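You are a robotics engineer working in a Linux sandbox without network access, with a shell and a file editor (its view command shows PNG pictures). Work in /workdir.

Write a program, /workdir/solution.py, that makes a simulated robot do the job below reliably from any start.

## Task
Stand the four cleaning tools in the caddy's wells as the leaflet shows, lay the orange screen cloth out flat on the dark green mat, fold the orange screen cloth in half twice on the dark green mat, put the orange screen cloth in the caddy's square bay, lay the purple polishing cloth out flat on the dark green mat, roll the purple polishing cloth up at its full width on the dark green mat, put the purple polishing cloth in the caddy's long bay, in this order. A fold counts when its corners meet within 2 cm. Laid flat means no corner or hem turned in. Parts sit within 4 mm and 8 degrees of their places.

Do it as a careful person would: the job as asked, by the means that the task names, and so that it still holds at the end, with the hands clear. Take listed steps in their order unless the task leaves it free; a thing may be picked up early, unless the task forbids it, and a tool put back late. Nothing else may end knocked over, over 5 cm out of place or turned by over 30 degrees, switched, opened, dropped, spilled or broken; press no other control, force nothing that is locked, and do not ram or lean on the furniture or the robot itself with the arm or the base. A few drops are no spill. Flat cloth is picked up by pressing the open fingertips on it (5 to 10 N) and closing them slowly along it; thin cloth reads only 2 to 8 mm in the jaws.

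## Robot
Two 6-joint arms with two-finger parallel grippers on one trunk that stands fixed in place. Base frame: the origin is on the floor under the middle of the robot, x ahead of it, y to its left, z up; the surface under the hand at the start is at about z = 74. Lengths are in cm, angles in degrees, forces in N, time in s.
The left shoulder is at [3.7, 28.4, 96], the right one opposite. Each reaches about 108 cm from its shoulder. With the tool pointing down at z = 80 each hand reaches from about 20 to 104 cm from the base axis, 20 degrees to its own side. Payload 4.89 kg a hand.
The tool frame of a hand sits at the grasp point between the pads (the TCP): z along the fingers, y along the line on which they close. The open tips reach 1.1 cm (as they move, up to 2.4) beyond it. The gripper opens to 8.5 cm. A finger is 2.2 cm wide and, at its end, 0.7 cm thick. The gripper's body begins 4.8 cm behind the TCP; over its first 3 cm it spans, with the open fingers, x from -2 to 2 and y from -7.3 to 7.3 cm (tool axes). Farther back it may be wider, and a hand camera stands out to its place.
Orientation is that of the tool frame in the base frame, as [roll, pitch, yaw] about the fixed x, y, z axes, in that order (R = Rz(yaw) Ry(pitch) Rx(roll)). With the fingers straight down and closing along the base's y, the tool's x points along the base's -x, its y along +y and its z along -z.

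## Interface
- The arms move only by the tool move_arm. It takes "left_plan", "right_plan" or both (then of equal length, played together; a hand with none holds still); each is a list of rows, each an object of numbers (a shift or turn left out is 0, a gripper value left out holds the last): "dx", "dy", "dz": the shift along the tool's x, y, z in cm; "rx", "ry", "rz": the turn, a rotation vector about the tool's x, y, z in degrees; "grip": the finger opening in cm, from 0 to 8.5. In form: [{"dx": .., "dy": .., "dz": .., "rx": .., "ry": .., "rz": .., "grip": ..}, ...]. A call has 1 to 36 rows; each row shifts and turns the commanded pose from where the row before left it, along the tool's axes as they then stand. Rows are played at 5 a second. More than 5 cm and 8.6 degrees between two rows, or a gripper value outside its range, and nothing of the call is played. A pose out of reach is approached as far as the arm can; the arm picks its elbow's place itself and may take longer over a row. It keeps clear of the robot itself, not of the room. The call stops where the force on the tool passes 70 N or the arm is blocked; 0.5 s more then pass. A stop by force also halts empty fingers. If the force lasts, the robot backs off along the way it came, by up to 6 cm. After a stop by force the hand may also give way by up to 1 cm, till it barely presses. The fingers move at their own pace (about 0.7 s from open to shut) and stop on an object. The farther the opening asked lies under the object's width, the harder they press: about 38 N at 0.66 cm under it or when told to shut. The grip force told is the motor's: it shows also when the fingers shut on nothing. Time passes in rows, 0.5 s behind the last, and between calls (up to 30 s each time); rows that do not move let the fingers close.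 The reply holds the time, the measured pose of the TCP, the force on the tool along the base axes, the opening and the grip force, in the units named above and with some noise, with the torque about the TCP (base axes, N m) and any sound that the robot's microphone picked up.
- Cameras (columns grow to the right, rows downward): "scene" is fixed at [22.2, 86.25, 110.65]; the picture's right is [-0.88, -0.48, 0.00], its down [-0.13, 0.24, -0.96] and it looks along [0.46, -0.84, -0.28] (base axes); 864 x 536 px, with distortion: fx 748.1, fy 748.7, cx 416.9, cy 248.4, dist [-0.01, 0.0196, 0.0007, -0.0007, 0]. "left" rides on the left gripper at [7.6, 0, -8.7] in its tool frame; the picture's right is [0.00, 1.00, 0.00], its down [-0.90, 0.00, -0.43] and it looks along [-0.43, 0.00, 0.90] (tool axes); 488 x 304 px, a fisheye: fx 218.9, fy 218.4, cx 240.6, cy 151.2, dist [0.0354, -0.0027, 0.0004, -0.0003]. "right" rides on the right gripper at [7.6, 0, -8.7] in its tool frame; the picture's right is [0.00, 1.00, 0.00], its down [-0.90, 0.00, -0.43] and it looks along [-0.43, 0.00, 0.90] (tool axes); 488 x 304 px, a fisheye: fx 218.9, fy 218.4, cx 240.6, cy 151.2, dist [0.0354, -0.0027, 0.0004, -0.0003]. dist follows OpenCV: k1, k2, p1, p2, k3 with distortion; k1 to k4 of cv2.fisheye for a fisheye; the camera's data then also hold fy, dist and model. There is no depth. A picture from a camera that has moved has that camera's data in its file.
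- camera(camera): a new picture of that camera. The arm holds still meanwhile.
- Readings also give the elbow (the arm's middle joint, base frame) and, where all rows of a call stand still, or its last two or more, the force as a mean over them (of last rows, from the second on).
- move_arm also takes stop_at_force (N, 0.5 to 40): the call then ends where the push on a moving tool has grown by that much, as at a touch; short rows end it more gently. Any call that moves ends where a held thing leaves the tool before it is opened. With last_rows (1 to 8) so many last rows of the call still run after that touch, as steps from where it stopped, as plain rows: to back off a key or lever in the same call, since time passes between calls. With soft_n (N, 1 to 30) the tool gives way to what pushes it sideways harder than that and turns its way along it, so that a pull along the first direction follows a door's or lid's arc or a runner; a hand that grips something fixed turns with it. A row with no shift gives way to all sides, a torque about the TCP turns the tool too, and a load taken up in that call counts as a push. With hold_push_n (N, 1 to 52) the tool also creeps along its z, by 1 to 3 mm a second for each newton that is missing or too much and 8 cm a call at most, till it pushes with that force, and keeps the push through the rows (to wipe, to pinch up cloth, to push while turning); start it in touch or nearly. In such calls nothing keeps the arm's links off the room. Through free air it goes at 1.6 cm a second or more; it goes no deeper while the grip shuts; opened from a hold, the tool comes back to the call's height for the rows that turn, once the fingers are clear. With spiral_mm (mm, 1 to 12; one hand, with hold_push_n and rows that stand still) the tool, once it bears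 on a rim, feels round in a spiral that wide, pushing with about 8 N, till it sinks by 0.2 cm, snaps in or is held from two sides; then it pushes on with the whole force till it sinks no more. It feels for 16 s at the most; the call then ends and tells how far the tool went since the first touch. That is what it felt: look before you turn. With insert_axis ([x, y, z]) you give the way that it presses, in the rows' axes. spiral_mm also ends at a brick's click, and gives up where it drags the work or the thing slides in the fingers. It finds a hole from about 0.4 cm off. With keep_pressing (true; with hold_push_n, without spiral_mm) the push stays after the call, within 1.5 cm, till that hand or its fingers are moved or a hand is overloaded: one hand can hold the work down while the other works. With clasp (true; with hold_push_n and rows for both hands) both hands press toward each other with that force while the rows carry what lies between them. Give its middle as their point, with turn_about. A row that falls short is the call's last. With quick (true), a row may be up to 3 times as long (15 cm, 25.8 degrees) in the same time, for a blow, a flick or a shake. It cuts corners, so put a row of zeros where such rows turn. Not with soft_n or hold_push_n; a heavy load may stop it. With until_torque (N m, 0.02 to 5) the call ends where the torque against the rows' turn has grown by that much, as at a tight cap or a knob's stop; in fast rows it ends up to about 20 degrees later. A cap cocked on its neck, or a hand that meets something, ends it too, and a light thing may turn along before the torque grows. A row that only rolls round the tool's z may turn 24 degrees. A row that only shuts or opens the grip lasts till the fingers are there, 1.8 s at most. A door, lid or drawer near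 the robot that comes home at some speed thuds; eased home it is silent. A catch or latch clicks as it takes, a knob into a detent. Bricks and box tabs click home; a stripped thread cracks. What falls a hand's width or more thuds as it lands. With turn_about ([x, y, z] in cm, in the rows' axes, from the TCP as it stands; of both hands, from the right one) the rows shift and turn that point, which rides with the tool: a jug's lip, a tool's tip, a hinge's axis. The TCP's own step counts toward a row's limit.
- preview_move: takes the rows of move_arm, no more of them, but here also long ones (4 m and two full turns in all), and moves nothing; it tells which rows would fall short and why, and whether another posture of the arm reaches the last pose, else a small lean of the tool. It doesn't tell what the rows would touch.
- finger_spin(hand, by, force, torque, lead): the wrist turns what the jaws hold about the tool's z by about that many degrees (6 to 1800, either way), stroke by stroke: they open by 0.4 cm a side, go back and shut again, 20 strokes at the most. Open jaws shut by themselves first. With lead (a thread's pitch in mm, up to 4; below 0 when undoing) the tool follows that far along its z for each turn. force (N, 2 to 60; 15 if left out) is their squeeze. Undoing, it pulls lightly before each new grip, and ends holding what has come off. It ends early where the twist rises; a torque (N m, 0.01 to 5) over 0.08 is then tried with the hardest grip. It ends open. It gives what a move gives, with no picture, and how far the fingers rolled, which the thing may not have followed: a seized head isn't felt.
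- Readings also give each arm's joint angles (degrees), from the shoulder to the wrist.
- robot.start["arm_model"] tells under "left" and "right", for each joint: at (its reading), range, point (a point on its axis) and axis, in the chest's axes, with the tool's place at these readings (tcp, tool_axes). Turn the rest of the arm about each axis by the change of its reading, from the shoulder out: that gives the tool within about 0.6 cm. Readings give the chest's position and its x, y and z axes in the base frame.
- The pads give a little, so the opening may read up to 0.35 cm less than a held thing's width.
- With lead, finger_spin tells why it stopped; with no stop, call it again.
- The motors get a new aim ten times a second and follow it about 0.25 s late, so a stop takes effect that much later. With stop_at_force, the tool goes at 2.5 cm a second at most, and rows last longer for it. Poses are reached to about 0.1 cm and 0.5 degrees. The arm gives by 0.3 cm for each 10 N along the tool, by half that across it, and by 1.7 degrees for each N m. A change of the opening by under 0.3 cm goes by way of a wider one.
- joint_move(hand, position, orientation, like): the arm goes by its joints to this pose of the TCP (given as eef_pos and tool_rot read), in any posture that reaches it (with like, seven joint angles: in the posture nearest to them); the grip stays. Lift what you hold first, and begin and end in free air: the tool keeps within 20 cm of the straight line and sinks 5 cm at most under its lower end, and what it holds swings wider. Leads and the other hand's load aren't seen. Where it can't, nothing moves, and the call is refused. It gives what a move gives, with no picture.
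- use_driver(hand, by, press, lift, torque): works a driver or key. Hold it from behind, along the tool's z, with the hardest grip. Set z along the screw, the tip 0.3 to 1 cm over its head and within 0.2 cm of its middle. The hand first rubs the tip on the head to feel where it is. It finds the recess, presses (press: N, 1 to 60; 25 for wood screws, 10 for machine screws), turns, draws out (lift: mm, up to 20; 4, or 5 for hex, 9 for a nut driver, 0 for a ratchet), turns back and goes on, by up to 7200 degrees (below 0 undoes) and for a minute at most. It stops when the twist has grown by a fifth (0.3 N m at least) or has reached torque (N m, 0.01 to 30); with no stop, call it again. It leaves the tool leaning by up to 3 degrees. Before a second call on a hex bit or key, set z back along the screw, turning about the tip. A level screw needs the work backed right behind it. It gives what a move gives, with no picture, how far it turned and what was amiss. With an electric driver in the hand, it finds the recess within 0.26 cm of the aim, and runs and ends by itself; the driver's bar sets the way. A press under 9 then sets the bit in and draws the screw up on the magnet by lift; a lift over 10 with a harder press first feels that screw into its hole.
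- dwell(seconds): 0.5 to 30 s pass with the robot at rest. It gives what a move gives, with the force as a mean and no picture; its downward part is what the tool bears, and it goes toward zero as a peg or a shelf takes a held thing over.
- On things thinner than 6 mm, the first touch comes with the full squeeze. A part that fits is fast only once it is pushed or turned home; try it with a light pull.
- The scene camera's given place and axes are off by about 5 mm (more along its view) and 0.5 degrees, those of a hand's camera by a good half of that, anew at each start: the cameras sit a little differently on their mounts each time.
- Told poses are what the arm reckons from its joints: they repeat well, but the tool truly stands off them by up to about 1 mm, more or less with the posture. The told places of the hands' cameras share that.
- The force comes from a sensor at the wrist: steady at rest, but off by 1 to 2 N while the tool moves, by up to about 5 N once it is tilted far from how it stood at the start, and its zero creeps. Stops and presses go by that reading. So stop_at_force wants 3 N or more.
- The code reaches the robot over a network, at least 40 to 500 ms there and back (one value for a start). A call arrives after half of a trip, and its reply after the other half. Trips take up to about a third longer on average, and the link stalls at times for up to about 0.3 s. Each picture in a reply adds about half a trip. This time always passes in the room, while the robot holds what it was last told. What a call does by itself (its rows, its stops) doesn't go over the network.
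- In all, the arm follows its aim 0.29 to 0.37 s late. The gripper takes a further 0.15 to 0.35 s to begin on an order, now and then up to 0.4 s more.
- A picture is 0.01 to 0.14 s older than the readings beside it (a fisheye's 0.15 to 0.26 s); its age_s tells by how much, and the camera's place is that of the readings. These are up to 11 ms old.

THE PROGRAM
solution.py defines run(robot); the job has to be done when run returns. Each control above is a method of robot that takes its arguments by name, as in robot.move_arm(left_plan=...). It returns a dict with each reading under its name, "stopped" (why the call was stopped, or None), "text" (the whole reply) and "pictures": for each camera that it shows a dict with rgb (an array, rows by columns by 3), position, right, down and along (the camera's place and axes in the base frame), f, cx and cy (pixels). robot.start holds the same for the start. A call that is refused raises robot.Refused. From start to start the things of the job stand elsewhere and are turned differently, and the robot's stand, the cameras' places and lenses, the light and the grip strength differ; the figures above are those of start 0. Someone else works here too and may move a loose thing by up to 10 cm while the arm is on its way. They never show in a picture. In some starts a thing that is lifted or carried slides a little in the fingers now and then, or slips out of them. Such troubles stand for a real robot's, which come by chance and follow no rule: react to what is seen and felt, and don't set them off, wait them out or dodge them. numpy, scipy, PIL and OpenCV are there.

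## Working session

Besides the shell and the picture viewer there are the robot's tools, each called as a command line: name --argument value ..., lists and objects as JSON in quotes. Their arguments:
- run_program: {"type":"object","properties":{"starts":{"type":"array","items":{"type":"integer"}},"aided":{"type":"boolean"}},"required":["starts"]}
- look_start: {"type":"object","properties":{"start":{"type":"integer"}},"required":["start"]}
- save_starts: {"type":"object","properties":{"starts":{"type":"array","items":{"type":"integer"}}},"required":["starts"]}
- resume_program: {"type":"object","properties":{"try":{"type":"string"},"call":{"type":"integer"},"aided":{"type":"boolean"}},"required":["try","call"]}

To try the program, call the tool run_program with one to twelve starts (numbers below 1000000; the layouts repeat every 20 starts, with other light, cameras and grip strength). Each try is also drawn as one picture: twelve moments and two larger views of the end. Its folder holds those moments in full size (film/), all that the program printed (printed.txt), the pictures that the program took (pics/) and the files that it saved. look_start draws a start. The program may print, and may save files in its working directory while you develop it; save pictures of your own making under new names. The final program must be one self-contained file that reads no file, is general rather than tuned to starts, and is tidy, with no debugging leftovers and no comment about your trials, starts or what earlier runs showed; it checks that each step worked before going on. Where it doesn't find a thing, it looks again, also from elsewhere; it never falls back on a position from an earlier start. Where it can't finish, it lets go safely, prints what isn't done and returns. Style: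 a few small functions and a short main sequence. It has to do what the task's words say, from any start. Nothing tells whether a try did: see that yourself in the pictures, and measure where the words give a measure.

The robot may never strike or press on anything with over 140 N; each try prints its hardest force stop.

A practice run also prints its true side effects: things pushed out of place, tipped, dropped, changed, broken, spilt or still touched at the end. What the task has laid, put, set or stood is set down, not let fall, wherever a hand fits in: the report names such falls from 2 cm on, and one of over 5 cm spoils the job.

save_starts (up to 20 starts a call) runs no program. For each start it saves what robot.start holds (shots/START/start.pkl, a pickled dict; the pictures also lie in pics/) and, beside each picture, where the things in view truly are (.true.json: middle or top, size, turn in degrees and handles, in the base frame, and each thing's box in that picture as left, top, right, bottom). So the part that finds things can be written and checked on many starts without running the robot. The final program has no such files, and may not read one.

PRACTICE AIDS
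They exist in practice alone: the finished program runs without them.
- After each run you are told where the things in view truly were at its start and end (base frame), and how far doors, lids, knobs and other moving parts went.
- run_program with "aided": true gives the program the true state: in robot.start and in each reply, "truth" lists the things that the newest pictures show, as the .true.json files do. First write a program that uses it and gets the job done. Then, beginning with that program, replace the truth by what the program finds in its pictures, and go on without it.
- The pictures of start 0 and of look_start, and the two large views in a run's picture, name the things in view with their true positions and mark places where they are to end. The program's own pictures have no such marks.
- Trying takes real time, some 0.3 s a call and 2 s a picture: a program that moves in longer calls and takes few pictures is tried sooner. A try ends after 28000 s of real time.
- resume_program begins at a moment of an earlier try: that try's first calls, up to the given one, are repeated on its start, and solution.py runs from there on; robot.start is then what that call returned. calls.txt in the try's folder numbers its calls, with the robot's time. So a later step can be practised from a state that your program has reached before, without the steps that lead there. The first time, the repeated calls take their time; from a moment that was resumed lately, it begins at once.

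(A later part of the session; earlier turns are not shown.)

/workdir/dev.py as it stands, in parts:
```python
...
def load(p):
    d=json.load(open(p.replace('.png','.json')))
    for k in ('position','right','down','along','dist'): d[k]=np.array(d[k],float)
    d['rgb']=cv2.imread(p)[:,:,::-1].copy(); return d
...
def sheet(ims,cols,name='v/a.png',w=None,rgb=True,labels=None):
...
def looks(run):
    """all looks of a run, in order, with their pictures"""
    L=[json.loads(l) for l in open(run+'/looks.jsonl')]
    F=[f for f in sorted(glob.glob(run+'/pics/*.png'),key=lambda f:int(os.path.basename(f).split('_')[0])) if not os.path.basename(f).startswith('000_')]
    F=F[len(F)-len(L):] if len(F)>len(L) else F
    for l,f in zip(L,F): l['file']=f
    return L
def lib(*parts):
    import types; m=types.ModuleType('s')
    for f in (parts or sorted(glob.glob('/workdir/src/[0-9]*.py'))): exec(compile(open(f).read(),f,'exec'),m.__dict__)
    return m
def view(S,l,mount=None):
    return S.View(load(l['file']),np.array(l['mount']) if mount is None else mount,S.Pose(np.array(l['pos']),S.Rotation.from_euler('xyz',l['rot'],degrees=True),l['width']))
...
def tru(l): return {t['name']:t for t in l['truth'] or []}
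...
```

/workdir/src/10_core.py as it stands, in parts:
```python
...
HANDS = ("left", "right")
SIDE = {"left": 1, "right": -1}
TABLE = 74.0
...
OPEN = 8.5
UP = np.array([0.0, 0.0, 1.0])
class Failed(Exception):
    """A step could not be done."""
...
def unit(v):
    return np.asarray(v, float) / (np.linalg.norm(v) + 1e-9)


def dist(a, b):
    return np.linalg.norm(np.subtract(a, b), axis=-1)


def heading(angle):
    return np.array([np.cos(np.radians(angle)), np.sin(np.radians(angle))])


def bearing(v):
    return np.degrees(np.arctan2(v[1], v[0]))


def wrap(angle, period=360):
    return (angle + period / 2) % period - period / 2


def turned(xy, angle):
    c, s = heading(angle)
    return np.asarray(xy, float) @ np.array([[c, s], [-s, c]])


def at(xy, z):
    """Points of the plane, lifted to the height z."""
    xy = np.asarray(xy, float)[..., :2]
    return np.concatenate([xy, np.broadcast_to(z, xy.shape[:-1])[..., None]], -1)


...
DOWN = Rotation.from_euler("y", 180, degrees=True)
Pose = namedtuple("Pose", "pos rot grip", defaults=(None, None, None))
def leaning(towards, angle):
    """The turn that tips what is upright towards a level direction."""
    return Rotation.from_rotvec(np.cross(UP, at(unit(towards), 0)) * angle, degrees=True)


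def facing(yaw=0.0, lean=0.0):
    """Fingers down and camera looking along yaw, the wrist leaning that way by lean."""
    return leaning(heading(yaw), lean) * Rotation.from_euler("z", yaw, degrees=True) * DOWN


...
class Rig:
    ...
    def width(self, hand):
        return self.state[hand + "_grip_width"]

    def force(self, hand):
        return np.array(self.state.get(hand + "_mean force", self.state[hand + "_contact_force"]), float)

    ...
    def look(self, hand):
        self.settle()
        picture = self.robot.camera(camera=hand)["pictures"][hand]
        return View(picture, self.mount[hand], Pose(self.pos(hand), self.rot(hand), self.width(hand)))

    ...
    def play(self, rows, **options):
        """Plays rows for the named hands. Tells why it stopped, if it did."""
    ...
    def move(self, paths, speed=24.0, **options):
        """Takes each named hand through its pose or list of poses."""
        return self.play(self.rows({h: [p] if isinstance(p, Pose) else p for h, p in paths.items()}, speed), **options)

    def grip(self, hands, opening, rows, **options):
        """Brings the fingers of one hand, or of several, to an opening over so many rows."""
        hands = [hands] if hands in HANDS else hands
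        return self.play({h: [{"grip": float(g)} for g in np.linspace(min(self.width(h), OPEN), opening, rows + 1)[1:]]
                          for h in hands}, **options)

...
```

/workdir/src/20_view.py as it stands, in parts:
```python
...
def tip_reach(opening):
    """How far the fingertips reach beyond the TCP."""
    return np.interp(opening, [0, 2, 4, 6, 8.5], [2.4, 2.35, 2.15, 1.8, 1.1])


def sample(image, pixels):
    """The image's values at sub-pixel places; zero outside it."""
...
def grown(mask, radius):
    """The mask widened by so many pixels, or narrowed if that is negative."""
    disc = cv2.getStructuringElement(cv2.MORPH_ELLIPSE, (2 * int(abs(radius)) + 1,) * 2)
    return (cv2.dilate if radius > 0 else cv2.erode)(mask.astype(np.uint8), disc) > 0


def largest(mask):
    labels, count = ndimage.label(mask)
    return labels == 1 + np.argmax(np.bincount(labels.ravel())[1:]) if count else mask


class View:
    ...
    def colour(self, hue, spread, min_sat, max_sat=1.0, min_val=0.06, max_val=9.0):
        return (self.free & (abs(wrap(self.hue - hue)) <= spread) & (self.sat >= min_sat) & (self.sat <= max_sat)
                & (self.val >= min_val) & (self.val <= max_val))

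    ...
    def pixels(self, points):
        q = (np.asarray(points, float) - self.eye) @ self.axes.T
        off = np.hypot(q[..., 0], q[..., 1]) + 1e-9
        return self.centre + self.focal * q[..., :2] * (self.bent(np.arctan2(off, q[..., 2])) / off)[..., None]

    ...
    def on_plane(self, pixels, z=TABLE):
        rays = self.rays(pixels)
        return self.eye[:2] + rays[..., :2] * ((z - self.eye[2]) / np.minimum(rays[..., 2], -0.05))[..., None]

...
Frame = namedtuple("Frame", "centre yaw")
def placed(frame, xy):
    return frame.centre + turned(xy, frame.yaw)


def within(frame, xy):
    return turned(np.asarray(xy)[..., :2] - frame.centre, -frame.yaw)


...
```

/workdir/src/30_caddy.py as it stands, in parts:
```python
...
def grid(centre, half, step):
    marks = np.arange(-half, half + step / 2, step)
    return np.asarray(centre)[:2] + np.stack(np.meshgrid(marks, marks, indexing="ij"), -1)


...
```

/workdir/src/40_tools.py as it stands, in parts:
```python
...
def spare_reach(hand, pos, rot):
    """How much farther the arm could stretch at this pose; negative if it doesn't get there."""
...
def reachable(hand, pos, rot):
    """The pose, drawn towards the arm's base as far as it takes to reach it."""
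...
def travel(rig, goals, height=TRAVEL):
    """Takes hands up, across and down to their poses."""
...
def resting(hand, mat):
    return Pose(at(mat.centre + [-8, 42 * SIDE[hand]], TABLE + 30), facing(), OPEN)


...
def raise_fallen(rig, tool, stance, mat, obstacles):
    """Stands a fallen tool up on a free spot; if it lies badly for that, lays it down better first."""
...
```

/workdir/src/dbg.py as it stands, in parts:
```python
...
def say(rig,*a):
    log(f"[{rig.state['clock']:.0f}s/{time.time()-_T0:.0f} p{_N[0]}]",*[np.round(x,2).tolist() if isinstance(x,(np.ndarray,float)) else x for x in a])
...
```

run_program --starts '[0,3,4,9]' --aided true

```text
start 0: the program ran to its end; ended at 309 s after 167 calls; force stops 0; side effects: none; picture: runs/006_start0/film.png
truly, at the start (base frame, cm): cleaning caddy middle [68.2, -45.0, 75.7], turned 48.0 degrees; swab tube middle [59.6, -15.4, 78.2], turned -163.0 degrees; screen cleaner bottle middle [75.0, 1.6, 80.2], turned -169.0 degrees; keyboard brush middle [66.7, -21.4, 80.0], turned -119.0 degrees; air blower middle [75.6, -7.4, 80.3], turned 142.0 degrees; orange screen cloth middle [55.5, 38.3, 75.9], its own corners [[58.2, 39.1, 74.1], [61.3, 30.7, 74.1], [55.3, 28.0, 77.8], [46.9, 48.0, 74.2]], 31% lying open; dark green mat top [64.8, 2.0, 74.0], turned -90.0 degrees; caddy's square bay top [70.1, -52.5, 74.4], turned 48.0 degrees; purple polishing cloth middle [86.5, 33.8, 75.8], its own corners [[82.1, 31.4, 74.1], [86.7, 22.9, 74.1], [93.9, 29.3, 74.3], [84.5, 34.3, 78.7]], 28% lying open
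truly, at the end (base frame, cm): cleaning caddy middle [67.9, -45.1, 75.7], turned 48.0 degrees; swab tube middle [59.8, -46.1, 78.6], turned -162.0 degrees; screen cleaner bottle middle [52.0, -44.3, 80.6], turned -169.0 degrees; keyboard brush middle [65.3, -39.9, 80.4], turned -117.0 degrees; air blower middle [57.9, -38.7, 80.7], turned 132.0 degrees; orange screen cloth middle [70.1, -53.0, 76.9], its own corners [[75.2, -57.0, 74.5], [74.2, -53.6, 74.5], [67.9, -57.7, 74.5], [67.0, -53.7, 74.5]], 22% lying open; dark green mat top [64.8, 2.0, 74.0], turned -90.0 degrees; caddy's square bay top [69.9, -52.5, 74.4], turned 48.0 degrees; purple polishing cloth middle [66.6, 15.2, 74.9], its own corners [[54.8, 16.9, 76.9], [62.4, 25.8, 77.6], [65.1, 4.6, 74.1], [68.9, -4.4, 74.1]], 53% lying open; caddy's long bay top [73.8, -38.7, 74.4], turned 48.0 degrees

start 3: the program ran to its end; ended at 306 s after 184 calls; force stops 0; side effects: none; picture: runs/006_start3/film.png
truly, at the start (base frame, cm): cleaning caddy middle [65.0, -50.5, 75.7], turned -11.0 degrees; swab tube middle [56.2, -8.7, 78.2], turned -101.0 degrees; screen cleaner bottle middle [44.2, -15.2, 80.2], turned -6.0 degrees; keyboard brush middle [63.8, -26.7, 80.0], turned -86.0 degrees; air blower middle [60.2, -18.9, 80.3], turned -165.0 degrees; orange screen cloth middle [53.6, 33.8, 76.2], its own corners [[56.2, 34.4, 74.1], [57.6, 26.8, 74.1], [57.4, 25.1, 74.1], [46.6, 41.1, 74.1]], 20% lying open; dark green mat top [59.8, -3.0, 74.0], turned -90.0 degrees; caddy's square bay top [59.7, -56.0, 74.4], turned -11.0 degrees; purple polishing cloth middle [81.8, 25.9, 75.8], its own corners [[75.7, 25.4, 74.1], [76.1, 15.3, 74.1], [85.3, 16.9, 74.1], [88.4, 30.3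, 74.5]], 34% lying open; caddy's long bay top [73.6, -52.1, 74.4], turned -11.0 degrees; leaflet middle [93.7, -28.0, 87.3], turned -95.0 degrees
truly, at the end (base frame, cm): cleaning caddy middle [65.0, -50.5, 75.7], turned -11.0 degrees; swab tube middle [60.0, -44.0, 78.6], turned -102.0 degrees; screen cleaner bottle middle [57.3, -36.5, 80.6], turned -19.0 degrees; keyboard brush middle [67.9, -45.5, 80.4], turned -86.0 degrees; air blower middle [65.1, -38.6, 80.7], turned 175.0 degrees; orange screen cloth middle [60.6, -56.9, 77.0], its own corners [[54.6, -57.5, 76.6], [64.9, -61.1, 74.5], [52.7, -58.1, 74.5], [58.8, -54.0, 74.5]], 21% lying open; dark green mat top [59.8, -3.0, 74.0], turned -90.0 degrees; caddy's square bay top [59.7, -56.0, 74.4], turned -11.0 degrees; purple polishing cloth middle [58.5, 8.0, 74.8], its own corners [[52.7, 12.6, 74.7], [61.1, 15.9, 75.2], [69.0, -7.9, 74.3], [52.2, -9.6, 74.1]], 57% lying open; caddy's long bay top [73.6, -52.1, 74.4], turned -11.0 degrees

start 4: the program ran to its end; ended at 304 s after 166 calls; force stops 0; side effects: none; picture: runs/006_start4/film.png
truly, at the start (base frame, cm): cleaning caddy middle [78.3, -47.0, 75.7], turned 3.0 degrees; swab tube middle [59.9, -19.0, 78.2], turned -124.0 degrees; screen cleaner bottle middle [65.7, -10.1, 80.2], turned -139.0 degrees; keyboard brush middle [60.9, -28.4, 80.0], turned -51.0 degrees; air blower middle [78.0, -5.3, 80.3], turned -49.0 degrees; orange screen cloth middle [64.0, 30.2, 76.1], its own corners [[66.3, 29.8, 74.1], [65.4, 21.4, 74.1], [64.4, 19.7, 74.1], [57.3, 38.8, 74.1]], 26% lying open; dark green mat top [69.8, -3.0, 74.0], turned -90.0 degrees; caddy's square bay top [74.5, -53.6, 74.4], turned 3.0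 degrees; purple polishing cloth middle [85.0, 31.0, 75.8], its own corners [[81.0, 29.3, 74.1], [84.3, 19.6, 74.1], [89.9, 25.6, 76.0], [88.1, 40.0, 74.1]], 29% lying open; caddy's long bay top [87.1, -46.5, 74.4], turned 3.0 degrees
truly, at the end (base frame, cm): cleaning caddy middle [78.3, -47.0, 75.7], turned 3.0 degrees; swab tube middle [71.7, -41.9, 78.6], turned -123.0 degrees; screen cleaner bottle middle [67.7, -35.3, 80.6], turned -138.0 degrees; keyboard brush middle [80.0, -41.5, 80.4], turned -51.0 degrees; air blower middle [75.7, -35.2, 80.7], turned -49.0 degrees; orange screen cloth middle [74.2, -53.5, 77.2], its own corners [[82.4, -54.3, 74.6], [70.4, -55.2, 74.5], [66.6, -57.8, 74.5], [70.9, -51.6, 75.6]], 18% lying open; dark green mat top [69.8, -3.0, 74.0], turned -90.0 degrees; caddy's square bay top [74.5, -53.6, 74.4], turned 3.0 degrees; purple polishing cloth middle [70.5, -6.0, 76.0], its own corners [[61.2, -1.1, 74.2], [68.8, -11.7, 74.2], [77.2, -9.3, 74.1], [74.0, -1.2, 74.1]], 23% lying open; caddy's long bay top [87.1, -46.5, 74.4], turned 3.0 degrees

start 9: the program ran to its end; ended at 301 s after 166 calls; force stops 0; side effects: none; picture: runs/006_start9/film.png
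truly, at the start (base frame, cm): cleaning caddy middle [72.6, -38.5, 75.7], turned 42.0 degrees; swab tube middle [73.7, 8.4, 78.2], turned -65.0 degrees; screen cleaner bottle middle [87.1, -6.2, 80.2], turned -12.0 degrees; keyboard brush middle [66.5, -14.4, 80.0], turned -122.0 degrees; air blower middle [92.3, -12.8, 80.3], turned -95.0 degrees; orange screen cloth middle [62.6, 47.3, 76.0], its own corners [[64.3, 49.6, 74.1], [68.8, 41.8, 74.1], [69.0, 38.3, 76.2], [52.9, 51.4, 74.1]], 27% lying open; dark green mat top [69.8, 12.0, 74.0], turned -90.0 degrees; caddy's square bay top [73.7, -46.1, 74.4], turned 42.0 degrees; purple polishing cloth middle [86.8, 42.4, 75.7], its own corners [[81.3, 42.2, 74.1], [84.4, 32.5, 74.1], [90.2, 34.7, 75.4], [93.2, 49.5, 74.1]], 29% lying open; caddy's long bay top [79.1, -32.6, 74.4], turned 42.0 degrees
truly, at the end (base frame, cm): cleaning caddy middle [72.6, -38.5, 75.7], turned 42.0 degrees; swab tube middle [64.4, -38.5, 78.6], turned -65.0 degrees; screen cleaner bottle middle [56.9, -36.0, 80.6], turned -12.0 degrees; keyboard brush middle [70.3, -33.1, 80.4], turned -121.0 degrees; air blower middle [63.2, -31.0, 80.7], turned -104.0 degrees; orange screen cloth middle [72.3, 26.4, 74.6], its own corners [[73.8, 18.5, 74.1], [72.0, 13.6, 74.1], [59.0, 21.0, 74.1], [70.9, 38.5, 74.1]], 50% lying open; dark green mat top [69.8, 12.0, 74.0], turned -90.0 degrees; caddy's square bay top [73.7, -46.1, 74.4], turned 42.0 degrees; purple polishing cloth middle [68.5, 24.9, 75.6], its own corners [[63.6, 23.3, 76.3], [67.0, 38.5, 79.4], [74.5, 10.3, 74.3], [70.2, 9.0, 74.2]], 39% lying open; caddy's long bay top [79.1, -32.6, 74.4], turned 42.0 degrees
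```

```bash
cd /workdir; for s in 0 3 4 9; do echo == $s; grep -v -E "width|over well|swab|bottle|brush " runs/006_start$s/log.txt | tail -n +2| cut -c1-150 | sed 's/, /,/g'; done
```

```text
== 0
[66s/70 p16] down [0.03,0.06,0.52]
[73s/75 p17] seated 0.79 0 true-est [-0.06  0.17] z [74.4,82.9] tilt 0
[107s/104 p22] down [0.08,0.04,1.03]
   TXT 124.2 the right tool went since the first touch: [-0.12,-0.04,0.0]
[124s/122 p22] spiral [-0.05,0.02,0.99]
[131s/128 p23] seated 0.58 0 true-est [-0.04  0.04] z [74.4,86.8] tilt 0
[161s/153 p28] down [-0.01,0.01,0.13]
[168s/159 p29] seated 0.76 0 true-est [-0.01  0.29] z [74.4,86.5] tilt 0
[176s/166 p31] air blower 0.91 true-est [-0.14  0.15] z [74.0,86.6] tilt 0
[201s/186 p34] down [0.08,-0.01,0.51]
[208s/191 p35] seated 0.88 0 true-est [0.04 0.13] z [74.4,87.0] tilt 0
[208s/191 p35] done
[220s/203 p37] touch [48.58,46.11,76.39]
[231s/225 p37] shut [48.56,46.14,76.54] 0.24
[238s/242 p38] up 0.24
[239s/249 p40] [[72.9,-4.4,96.6],[64.5,-5.8,84.5],[63.6,-11.7,97.3],[64.9,-5.6,116.5]]
[251s/269 p41] [[70.6,5.8,74.1],[66.8,-6.3,74.4],[50.5,7.0,74.1],[65.1,27.5,74.1]] 0.7
[263s/285 p41] shut [65.33,10.84,76.5] 0.21
[285s/319 p43] touch [86.73,25.38,76.57]
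[288s/328 p43] shut [86.76,25.45,76.79] 0.45
[295s/346 p44] up 0.38
[296s/351 p46] [[59.2,-7.5,105.2],[63.9,-7.9,115.7],[62.2,-4.7,92.3],[65.8,-9.1,85.0]]
[308s/370 p47] [[54.8,16.9,76.9],[62.4,25.8,77.6],[65.1,4.6,74.1],[68.9,-4.4,74.1]] 0.53
== 3
[66s/70 p16] down [0.07,0.04,0.5]
[72s/75 p17] seated 0.77 0 true-est [0.09 0.03] z [74.4,82.9] tilt 0
   STOP 89.0 stopped in row 6 (right hand): the held thing left the tool; the commanded pose is now the measured one
[130s/123 p26] down [0.06,0.02,0.49]
[136s/128 p27] seated 0.71 0 true-est [-0.21 -0.11] z [74.4,86.8] tilt 0
[165s/151 p32] down [0.05,-0.04,0.47]
[172s/156 p33] seated 0.8 0 true-est [-0.05  0.03] z [74.4,86.5] tilt 0
[179s/163 p35] air blower 0.89 true-est [-0.08 -0.03] z [74.0,86.6] tilt 0
[203s/182 p38] down [0.01,-0.05,0.5]
[210s/188 p39] seated 0.86 0 true-est [-0.14 -0.11] z [74.4,87.0] tilt 0
[210s/188 p39] done
[222s/200 p41] touch [48.33,39.29,76.49]
[231s/223 p41] shut [48.4,39.29,76.64] 0.43
[238s/241 p42] up 0.4
[239s/246 p44] [[58.7,-10.2,102.8],[64.4,-17.1,89.2],[55.0,-10.6,97.7],[61.3,-9.8,115.7]]
[251s/265 p45] [[56.7,7.1,74.1],[70.4,-5.9,74.2],[50.8,3.8,74.1],[60.7,23.8,74.1]] 0.56
[262s/280 p45] shut [62.35,9.91,76.57] 0.26
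[282s/313 p47] touch [77.26,17.46,77.46]
[287s/324 p47] shut [77.33,17.57,77.13] 0.26
[293s/345 p48] up 0.2
[294s/350 p50] [[53.5,-9.4,106.5],[62.0,-14.1,114.4],[69.0,-6.2,88.0],[52.8,-13.6,85.0]]
[306s/370 p51] [[52.7,12.6,74.7],[61.1,15.9,75.2],[69.0,-7.9,74.3],[52.2,-9.6,74.1]] 0.57
== 4
[70s/73 p16] down [-0.03,0.04,0.48]
[77s/78 p17] seated 0.84 0 true-est [-0.11  0.06] z [74.4,82.9] tilt 0
[112s/107 p22] down [0.06,-0.04,0.51]
[119s/113 p23] seated 0.65 0 true-est [ 0.07 -0.12] z [74.4,86.8] tilt 0
[150s/136 p28] down [0.06,0.02,0.51]
[157s/142 p29] seated 0.78 0 true-est [0.02 0.02] z [74.4,86.5] tilt 0
[166s/148 p31] air blower 0.9 true-est [0.04 0.03] z [74.0,86.6] tilt 0
[192s/170 p34] down [0.05,0.04,0.5]
[199s/177 p35] seated 0.87 0 true-est [0.04 0.18] z [74.4,87.0] tilt 0
[199s/177 p35] done
[212s/189 p37] touch [58.9,36.93,76.7]
[221s/210 p37] shut [58.92,36.88,76.66] 0.68
   TXT 228.1 left hand out of reach,approached as far as the arm can: row 20 (row 20: joint 3 at its end (1 is at the shoulder); short by 2.8 cm and 
[228s/227 p38] up 0.36
[229s/233 p40] [[73.0,-1.9,95.1],[67.9,-8.4,85.4],[65.2,-10.4,96.7],[69.6,-4.5,112.9]]
   TXT 231.3 left hand out of reach,approached as far as the arm can: row 1 (row 1: joint 3 at its end (1 is at the shoulder); short by 2.3 cm and 0.
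[240s/247 p41] [[76.1,-3.6,74.5],[68.6,-10.4,74.7],[60.6,-12.1,74.1],[65.8,-0.7,75.0]] 0.32
[256s/292 p41] shut [71.3,-6.05,76.84] 0.68
[277s/330 p43] touch [84.54,22.13,76.6]
[285s/350 p43] shut [84.47,22.22,76.76] 0.61
   TXT 291.7 left hand out of reach,approached as far as the arm can: row 20 (row 20: joint 3 at its end (1 is at the shoulder); short by 3.1 cm and 
[292s/367 p44] up 0.36
[293s/373 p46] [[60.1,-0.8,104.2],[73.6,-5.1,112.9],[77.6,-6.0,83.1],[75.2,1.4,79.6]]
   TXT 295.0 left hand out of reach,approached as far as the arm can: row 1 (row 1: joint 3 at its end (1 is at the shoulder); short by 1.1 cm and 0.
[304s/384 p47] [[61.2,-1.1,74.2],[68.8,-11.7,74.2],[77.2,-9.3,74.1],[74.0,-1.2,74.1]] 0.23
== 9
[68s/72 p16] down [0.05,0.05,0.49]
[75s/78 p17] seated 0.79 0 true-est [0.16 0.11] z [74.4,82.9] tilt 0
[108s/105 p22] down [0.12,0.01,0.5]
[114s/110 p23] seated 0.61 0 true-est [ 0.18 -0.08] z [74.4,86.8] tilt 0
[144s/134 p28] down [0.06,0.01,0.5]
[151s/139 p29] seated 0.78 0 true-est [0.   0.01] z [74.4,86.5] tilt 0
[159s/145 p31] air blower 0.84 true-est [ 0.16 -0.  ] z [74.0,86.6] tilt 0
[183s/167 p34] down [0.07,0.05,0.53]
[190s/172 p35] seated 0.89 0 true-est [0.18 0.01] z [74.4,87.0] tilt 0
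[190s/172 p35] done
[203s/185 p37] touch [55.21,50.41,76.42]
[212s/207 p37] shut [55.33,50.46,76.58] 0.52
[218s/224 p38] up 0.31
[220s/229 p40] [[73.9,5.8,99.3],[70.6,0.4,89.1],[67.1,-0.2,98.6],[70.0,4.5,116.4]]
[231s/247 p41] [[74.4,17.5,74.1],[74.3,9.0,74.3],[58.8,18.4,74.1],[70.9,38.5,74.1]] 0.59
   TXT 236.6 right hand out of reach,approached as far as the arm can: row 16 (row 16: joint 3 at its end (1 is at the shoulder); short by 1.3 cm and
[254s/280 p41] shut [72.22,24.37,76.61] 0.57
   TXT 257.1 right hand out of reach,approached as far as the arm can: row 2 (row 2: joint 3 at its end (1 is at the shoulder); short by 3.6 cm and 0
[272s/303 p43] touch [84.98,34.92,76.51]
[280s/323 p43] shut [85.11,34.98,76.67] 0.47
[287s/342 p44] up 0.29
[289s/348 p46] [[67.3,2.2,104.0],[68.2,1.9,118.2],[79.4,1.1,91.7],[70.4,8.7,86.6]]
[301s/372 p47] [[63.6,23.3,76.3],[67.0,38.5,79.4],[74.5,10.3,74.3],[70.2,9.0,74.2]] 0.39
```

```bash
cd /workdir
cat > t1.py <<'E'
from dev import *
S=lib(); ims=[]
for s in (0,3,9):
    L=looks(f'runs/006_start{s}')[-12:]
    for o in (0,6):
        for i in (1,2,3,5):
            im=load(L[o+i]['file'])['rgb']; ims.append(im[::-1,::-1] if i==3 else im)
sheet([i[:,90:400] for i in ims],8,w=245)
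E
python3 t1.py
```

```text
(no output)
```

View /workdir/v/a.png

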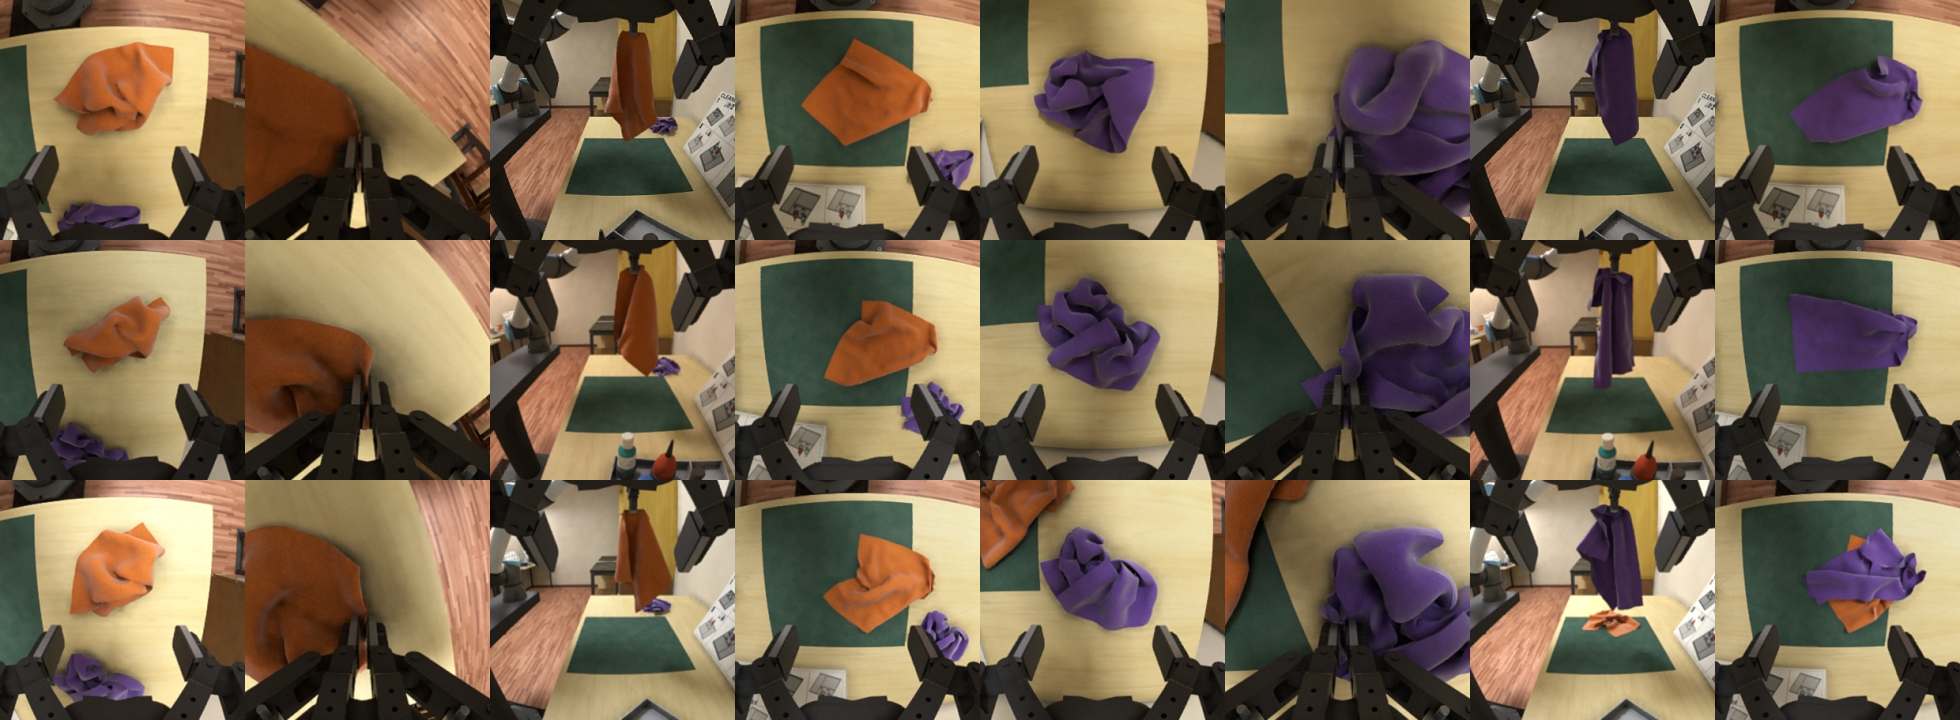

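```bash
cd /workdir; cat > src/50_cloth.py <<'E'
# ---------------------------------------------------------------- seeing cloth

Cloth = namedtuple("Cloth", "name colour size")
ORANGE = Cloth("orange screen cloth", (22, 10, 0.55, 1.0, 0.15), (25.0, 25.0))
PURPLE = Cloth("purple polishing cloth", (272, 45, 0.15, 1.0, 0.03), (20.0, 30.0))
STEP = 0.25                  # the spacing of an outline's points

# A corner of an outline: the ways along its two edges, how far they run straight, and how true it looks.
Corner = namedtuple("Corner", "point ways runs merit")


def area(points):
    return cv2.contourArea(np.asarray(points, np.float32), True)


def spot_cloth(view, cloth, z=TABLE + 0.2):
    """The cloth's outline on the table, anticlockwise, and whether all of it is in view; or None, False."""
    mask = view.colour(*cloth.colour)
    mask = ndimage.binary_fill_holes(mask & grown(largest(grown(grown(mask, 1), -3)), 9))
    if mask.sum() < 150:
        return None, False
    fine = cv2.resize(cv2.GaussianBlur(mask.astype(np.float32), (0, 0), 0.6), None, fx=3, fy=3) > 0.5
    contours, _ = cv2.findContours(fine.astype(np.uint8), cv2.RETR_EXTERNAL, cv2.CHAIN_APPROX_NONE)
    points = view.on_plane((max(contours, key=cv2.contourArea)[:, 0] - 1) / 3, z)
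    points = ndimage.gaussian_filter1d(points if area(points) > 0 else points[::-1], 2, 0, mode="wrap")
    way = np.cumsum(dist(points, np.roll(points, 1, 0)))
    even = np.stack([np.interp(np.arange(0, way[-1], STEP), way, c, period=way[-1]) for c in points.T], 1)
    whole = not (grown(mask, 2) & ~view.free).any() and not mask[:2].any()
    return even, whole


def middle_of(points):
    return (points.min(0) + points.max(0)) / 2


def straight_run(points):
    """The direction in which a line of points sets out, and how far it keeps straight."""
    count = 10
    while count < len(points) // 2:
        chord = points[count] - points[3]
        if abs((points[3:count] - points[3]) @ turned(unit(chord), 90)).max() > 0.25 + 0.006 * count:
            break
        count += 1
    return unit(points[min(count, 28) - 3] - points[3]), points[count - 2] - points[0]


def corners_of(points):
    """The outline's corners that may be corners of the cloth itself."""
    def bend(span):
        ahead, behind = np.roll(points, -span, 0) - points, points - np.roll(points, span, 0)
        return wrap(bearing(ahead.T) - bearing(behind.T))

    near, far, corners = bend(4), bend(10), []
    for k in np.flatnonzero((near + far == ndimage.maximum_filter1d(near + far, 15, mode="wrap")) & (far > 50)):
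        ways, runs = zip(*(straight_run(line) for line in (np.roll(points, -k, 0), np.roll(points[::-1], k + 1, 0))))
        angle = np.degrees(np.arccos(np.clip(ways[0] @ ways[1], -1, 1)))
        merit = (np.exp(-((angle - 89) / 17) ** 2) * np.clip(near[k] / 70, 0, 1) ** 2
                 * np.prod([min(np.linalg.norm(run) / 7, 1) ** 0.5 for run in runs]))
        corners.append(Corner(points[k] - 0.1 * (ways[0] + ways[1]), ways, runs, merit))
    return corners


def find_cloth(rig, cloth, mat, near, height=30):
    """The outline of the whole cloth, seen from above it."""
    for place in (near, *(mat.centre + shift for shift in ((0, 0), (5, 32), (0, -35)))):
        for rise in (0, 0, 7):
            hand = "left" if place[1] > mat.centre[1] - 20 else "right"
            goals = {h: resting(h, mat) for h in HANDS}
            goals[hand] = reachable(hand, at(place, TABLE + height + rise), facing(0, 4))._replace(grip=OPEN)
            travel(rig, goals)
            points, whole = spot_cloth(rig.look(hand), cloth)
            if points is None or not 60 < area(points) < 900:
                break
            if whole and dist(middle_of(points), place) < 12:
                return points
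            place = middle_of(points)
    raise Failed(f"the {cloth.name} was not found")


def fitted_sheet(points):
    """The frame and size of the rectangle that an outline comes nearest to; its yaw is within 45 degrees."""
    centre, size, yaw = cv2.minAreaRect(points.astype(np.float32))
    size = size if abs(wrap(yaw, 180)) < 45 else size[::-1]
    fit = least_squares(lambda p: (abs(within(Frame(p[:2], p[2]), points)) - p[3:] / 2).max(1),
                        [*centre, wrap(yaw, 90), *size], loss="cauchy", f_scale=0.3).x
    return Frame(fit[:2], fit[2]), fit[3:]


QUARTERS = np.array([(-1, 1), (-1, -1), (1, 1), (1, -1)])     # near left, near right, far left, far right


def sheet_corners(points, sheet):
    return points[np.argmax(within(sheet, points) @ QUARTERS.T, 0)]


def unevenness(points, cloth):
    """How far an outline falls short of the flat cloth's, at its corners and along its edges."""
    sheet, size = fitted_sheet(points)
    full = np.array(cloth.size if size[0] < size[1] else cloth.size[::-1])
    gaps = -(abs(within(sheet, points)) - full / 2).max(1)
    return dist(sheet_corners(points, sheet), placed(sheet, QUARTERS * full / 2)), gaps.max(), area(points) / np.prod(full)


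# ---------------------------------------------------------------- handling cloth

SHUT_ON_CLOTH = TABLE + 2.55         # the TCP's height when the shut fingers stand on flat cloth


def upright_as_possible(hand, tip, yaw, rises=(0,)):
    """The hand's pose with its shut fingertips at a point, the wrist leaning back as far as reach needs."""
    for lean in range(0, 50, 3):
        rot = leaning(np.array([6, 42 * SIDE[hand]]) - tip[:2], lean) * facing(yaw)
        pos = tip - rot.apply([0, 0, tip_reach(0)])
        if min(spare_reach(hand, pos + UP * rise, rot) for rise in rises) > 0.3:
            break
    return Pose(pos, rot)


def yaw_across(hand, closing):
    """The yaw at which a hand closes along a direction, with its camera to the robot or to its own side."""
    return wrap(bearing(closing) + 90 + 35 * SIDE[hand], 180) - 35 * SIDE[hand]


def pinch(rig, grips, opening=3.6):
    """Presses open fingertips on cloth and closes them along it; grips gives each hand's place and yaw."""
    def tips(z):
        return {h: upright_as_possible(h, at(xy, z), yaw, (0, TABLE + 5 - z))._replace(grip=opening)
                for h, (xy, yaw) in grips.items()}

    rig.move(tips(TABLE + 14))
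    rig.move(tips(TABLE + 2.2))
    rig.move(tips(TABLE - 0.5), speed=4, stop_at_force=4)
    say(rig, 'touch', [(rig.pos(h)[2].item(), rig.force(h)[2].item()) for h in grips])  #DEV
    rig.play({h: [{"dz": 0.002, "grip": g} for g in [opening] * 3 + np.linspace(opening, 0, 9).tolist()] + [{}] * 3
              for h in grips}, hold_push_n=7)
    say(rig, 'pinched', [(rig.pos(h)[2].item(), rig.force(h)[2].item(), rig.width(h)) for h in grips])  #DEV
    return all(rig.width(h) > 0.08 for h in grips)


def release(rig, hands, opening=3.6):
    rig.grip(hands, opening, rows=1)
    rig.move({h: [Pose(rig.pos(h) + UP * 4), reachable(h, rig.pos(h) + UP * 12, rig.rot(h))] for h in hands}, speed=15)


def drag_out(rig, points, cloth, mat):
    """Lifts the cloth by an outlying bit and trails it onto the mat, which draws a corner out."""
    centre = points.mean(0)
    hand = "left" if centre[1] > mat.centre[1] - 12 else "right"
    tips = [(c.merit * 6, c.point) for c in corners_of(points)] + [(0, p) for p in points[::6]]
    tip = max(tips, key=lambda t: t[0] + dist(t[1], centre) + min(spare_reach(hand, at(t[1], TABLE + 6), DOWN), 0))[1]
    inward = unit(points[dist(points, tip) < 5].mean(0) - tip)
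    yaw = yaw_across(hand, turned(inward, 90))
    if pinch(rig, {hand: (tip + inward * 2.8, yaw)}, 4.5):
        hang = np.hypot(*cloth.size)
        way = [at(centre, TABLE + 18)] + [at(mat.centre + [-4, y], TABLE + z)
                                          for y, z in ((22, hang + 2), (17, hang - 5), (-4, 10), (-16, 0.8))]
        yaws = [yaw, *[yaw + wrap(90 - bearing(inward)) * 0] * 4]
        rig.move({hand: [upright_as_possible(hand, p, y) for p, y in zip(way, yaws)]}, speed=20)
    release(rig, [hand], 5)


def edge_to_hold(points, cloth):
    """The likeliest stretch of the cloth's own edge, as its two ends, anticlockwise; or None."""
    corners, options = corners_of(points), []
    for a in corners:
        for run, ends in zip(a.runs, (slice(None), slice(None, None, -1))):
            span = np.linalg.norm(run)
            if span > 14:
                options.append((0.45 * a.merit * min(span / cloth.size[0], 1), np.array([a.point, a.point + run])[ends]))
        for b in corners:
            span, way = dist(a.point, b.point), unit(b.point - a.point)
            aligned = min(a.ways[0] @ way, -b.ways[1] @ way)
            for side, liking in zip(cloth.size, (1.0, 0.7)):
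                if 14 < span < side + 1.5 and aligned > 0.8:
                    options.append((liking * np.sqrt(a.merit * b.merit) * aligned * min(span / side, 1),
                                    np.array([a.point, b.point])))
    merit, ends = max(options, key=lambda option: option[0], default=(0, None))
    return ends if merit > 0.15 else None


def edge_grips(ends, along=2.7, inward=1.3):
    """Each hand's place and yaw for holding an edge, given anticlockwise, near its two ends."""
    way = unit(ends[1] - ends[0])
    places = ends + np.outer([along, -along], way) + turned(way, 90) * inward
    if way[1] > 0:
        places = places[::-1]
    return {h: (xy, wrap(bearing(way) + 90, 180)) for h, xy in zip(HANDS, places)}


def abreast(middle, z, span, yaw=0.0):
    """Poses with both hands' fingertips side by side."""
    return {h: upright_as_possible(h, at(middle + heading(yaw + 90) * SIDE[h] * span / 2, z), yaw) for h in HANDS}


def in_step(stations):
    return {h: [station[h] for station in stations] for h in stations[0]}


def fingertip(rig, hand):
    return rig.pos(hand) + rig.rot(hand).apply([0, 0, tip_reach(0)])


def lay_by_edge(rig, ends, cloth, mat):
    """Lifts the cloth by an edge, draws that taut, and trails the cloth down onto the middle of the mat."""
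    grips = edge_grips(ends)
    (left, yaw), (right, _) = grips.values()
    forward = np.sign(ends[1][1] - ends[0][1])          # the held edge leads, away from the robot or towards it
    if pinch(rig, grips):
        span, start, top = dist(left, right), mat.centre - [14 * forward, 0], TABLE + cloth.size[1] + 4
        body = (left + right) / 2 - heading(yaw) * forward * 6
        stopped = rig.move(in_step([abreast(body, TABLE + 16, span, yaw), abreast(mat.centre - [4, 0], top, span)]))
        if not stopped:
            rig.move({h: Pose(rig.pos(h) + [0, SIDE[h] * max(cloth.size[1] - 4 - span, 1) / 2, 0]) for h in HANDS},
                     speed=1.5, stop_at_force=3)
            say(rig, 'taut', span, dist(*(fingertip(rig, h) for h in HANDS)), [(rig.force(h)[1].item(), rig.width(h)) for h in HANDS])  #DEV
            span = dist(*(fingertip(rig, h) for h in HANDS)) - 0.3
            hang = cloth.size[1 if span < np.mean(cloth.size) - 6 else 0] - 1.3
            end = hang / 2 - 0.6
            way = [(-20, hang + 3), (-17, hang - 2), (end - 9, 5), (end - 2.5, 1), (end, 0.25)]
            rig.move(in_step([abreast(mat.centre + [x * forward, 0], TABLE + z, span) for x, z in way]), speed=13)
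            rig.look('left')  #DEV
    release(rig, HANDS)


def lay_flat(rig, cloth, mat, near):
    for _ in range(5):
        points = find_cloth(rig, cloth, mat, near)
        near = mat.centre
        corner_gaps, edge_gap, share = unevenness(points, cloth)
        say(rig, cloth.name[:6], corner_gaps, float(edge_gap), float(share), fitted_sheet(points)[1], tcloth(rig, cloth))  #DEV
        if corner_gaps.max() < 1.2 and share > 0.96 and fitted_sheet(points)[1][0] > cloth.size[1] - 2:
            return points
        ends = edge_to_hold(points, cloth) if share > 0.42 else None
        if ends is None:
            drag_out(rig, points, cloth, mat)
        else:
            say(rig, 'edge', ends)  #DEV
            lay_by_edge(rig, ends, cloth, mat)
    return find_cloth(rig, cloth, mat, near)


E
cat >> src/dbg.py <<'E'
def tcloth(rig,c):
    t=getattr(rig,'truth',{}).get(c.name)
    if not t: return ''
    K=np.array(t['own_corners']); return f"TRUE sides {np.round(dist(K,np.roll(K,1,0)),1)} z {np.round(K[:,2]-74,1)} top {t['top_z']-74:.1f} open {t['lies_open']}"
E
cat >> dev.py <<'E'
def cloth_top(S,l,cloth,half=21,res=.14,marks=True,centre=None):
    v=view(S,l); P,whole=S.spot_cloth(v,cloth); c=centre if centre is not None else (S.middle_of(P) if P is not None else v.eye[:2])
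    G=S.grid(c,half,res)[::-1,::-1]; im=np.clip(S.sample(v.rgb,v.pixels(S.at(G,74.2)))*(1.1 if cloth is S.ORANGE else 1.5),0,255).astype(np.uint8)
    px=lambda p:tuple(np.round(((c+half-np.array(p)[:2])/res)[::-1]).astype(int).tolist())
    if marks and P is not None:
        for p in P[::3]: cv2.circle(im,px(p),0,(255,255,255))
        for k in S.corners_of(P): cv2.putText(im,f'{k.merit:.1f}'[1:] if k.merit<.95 else '1',px(k.point),0,.45,(255,255,0))
        e=S.edge_to_hold(P,cloth)
        if e is not None: cv2.line(im,px(e[0]),px(e[1]),(0,255,255))
    t=tru(l).get(cloth.name)
    if t:
        for k in t['own_corners']: cv2.circle(im,px(k),3,(0,255,0))
    return im
E
python3 -c "
from dev import *
S=lib(); ims=[]
for i,c in ((1,S.ORANGE),(5,S.ORANGE),(7,S.PURPLE),(11,S.PURPLE)):
  for s in (0,3,9):
    ims.append(cloth_top(S,looks(f'runs/006_start{s}')[-12:][i],c))
sheet(ims,6)
"
```

```text
(no output)
```

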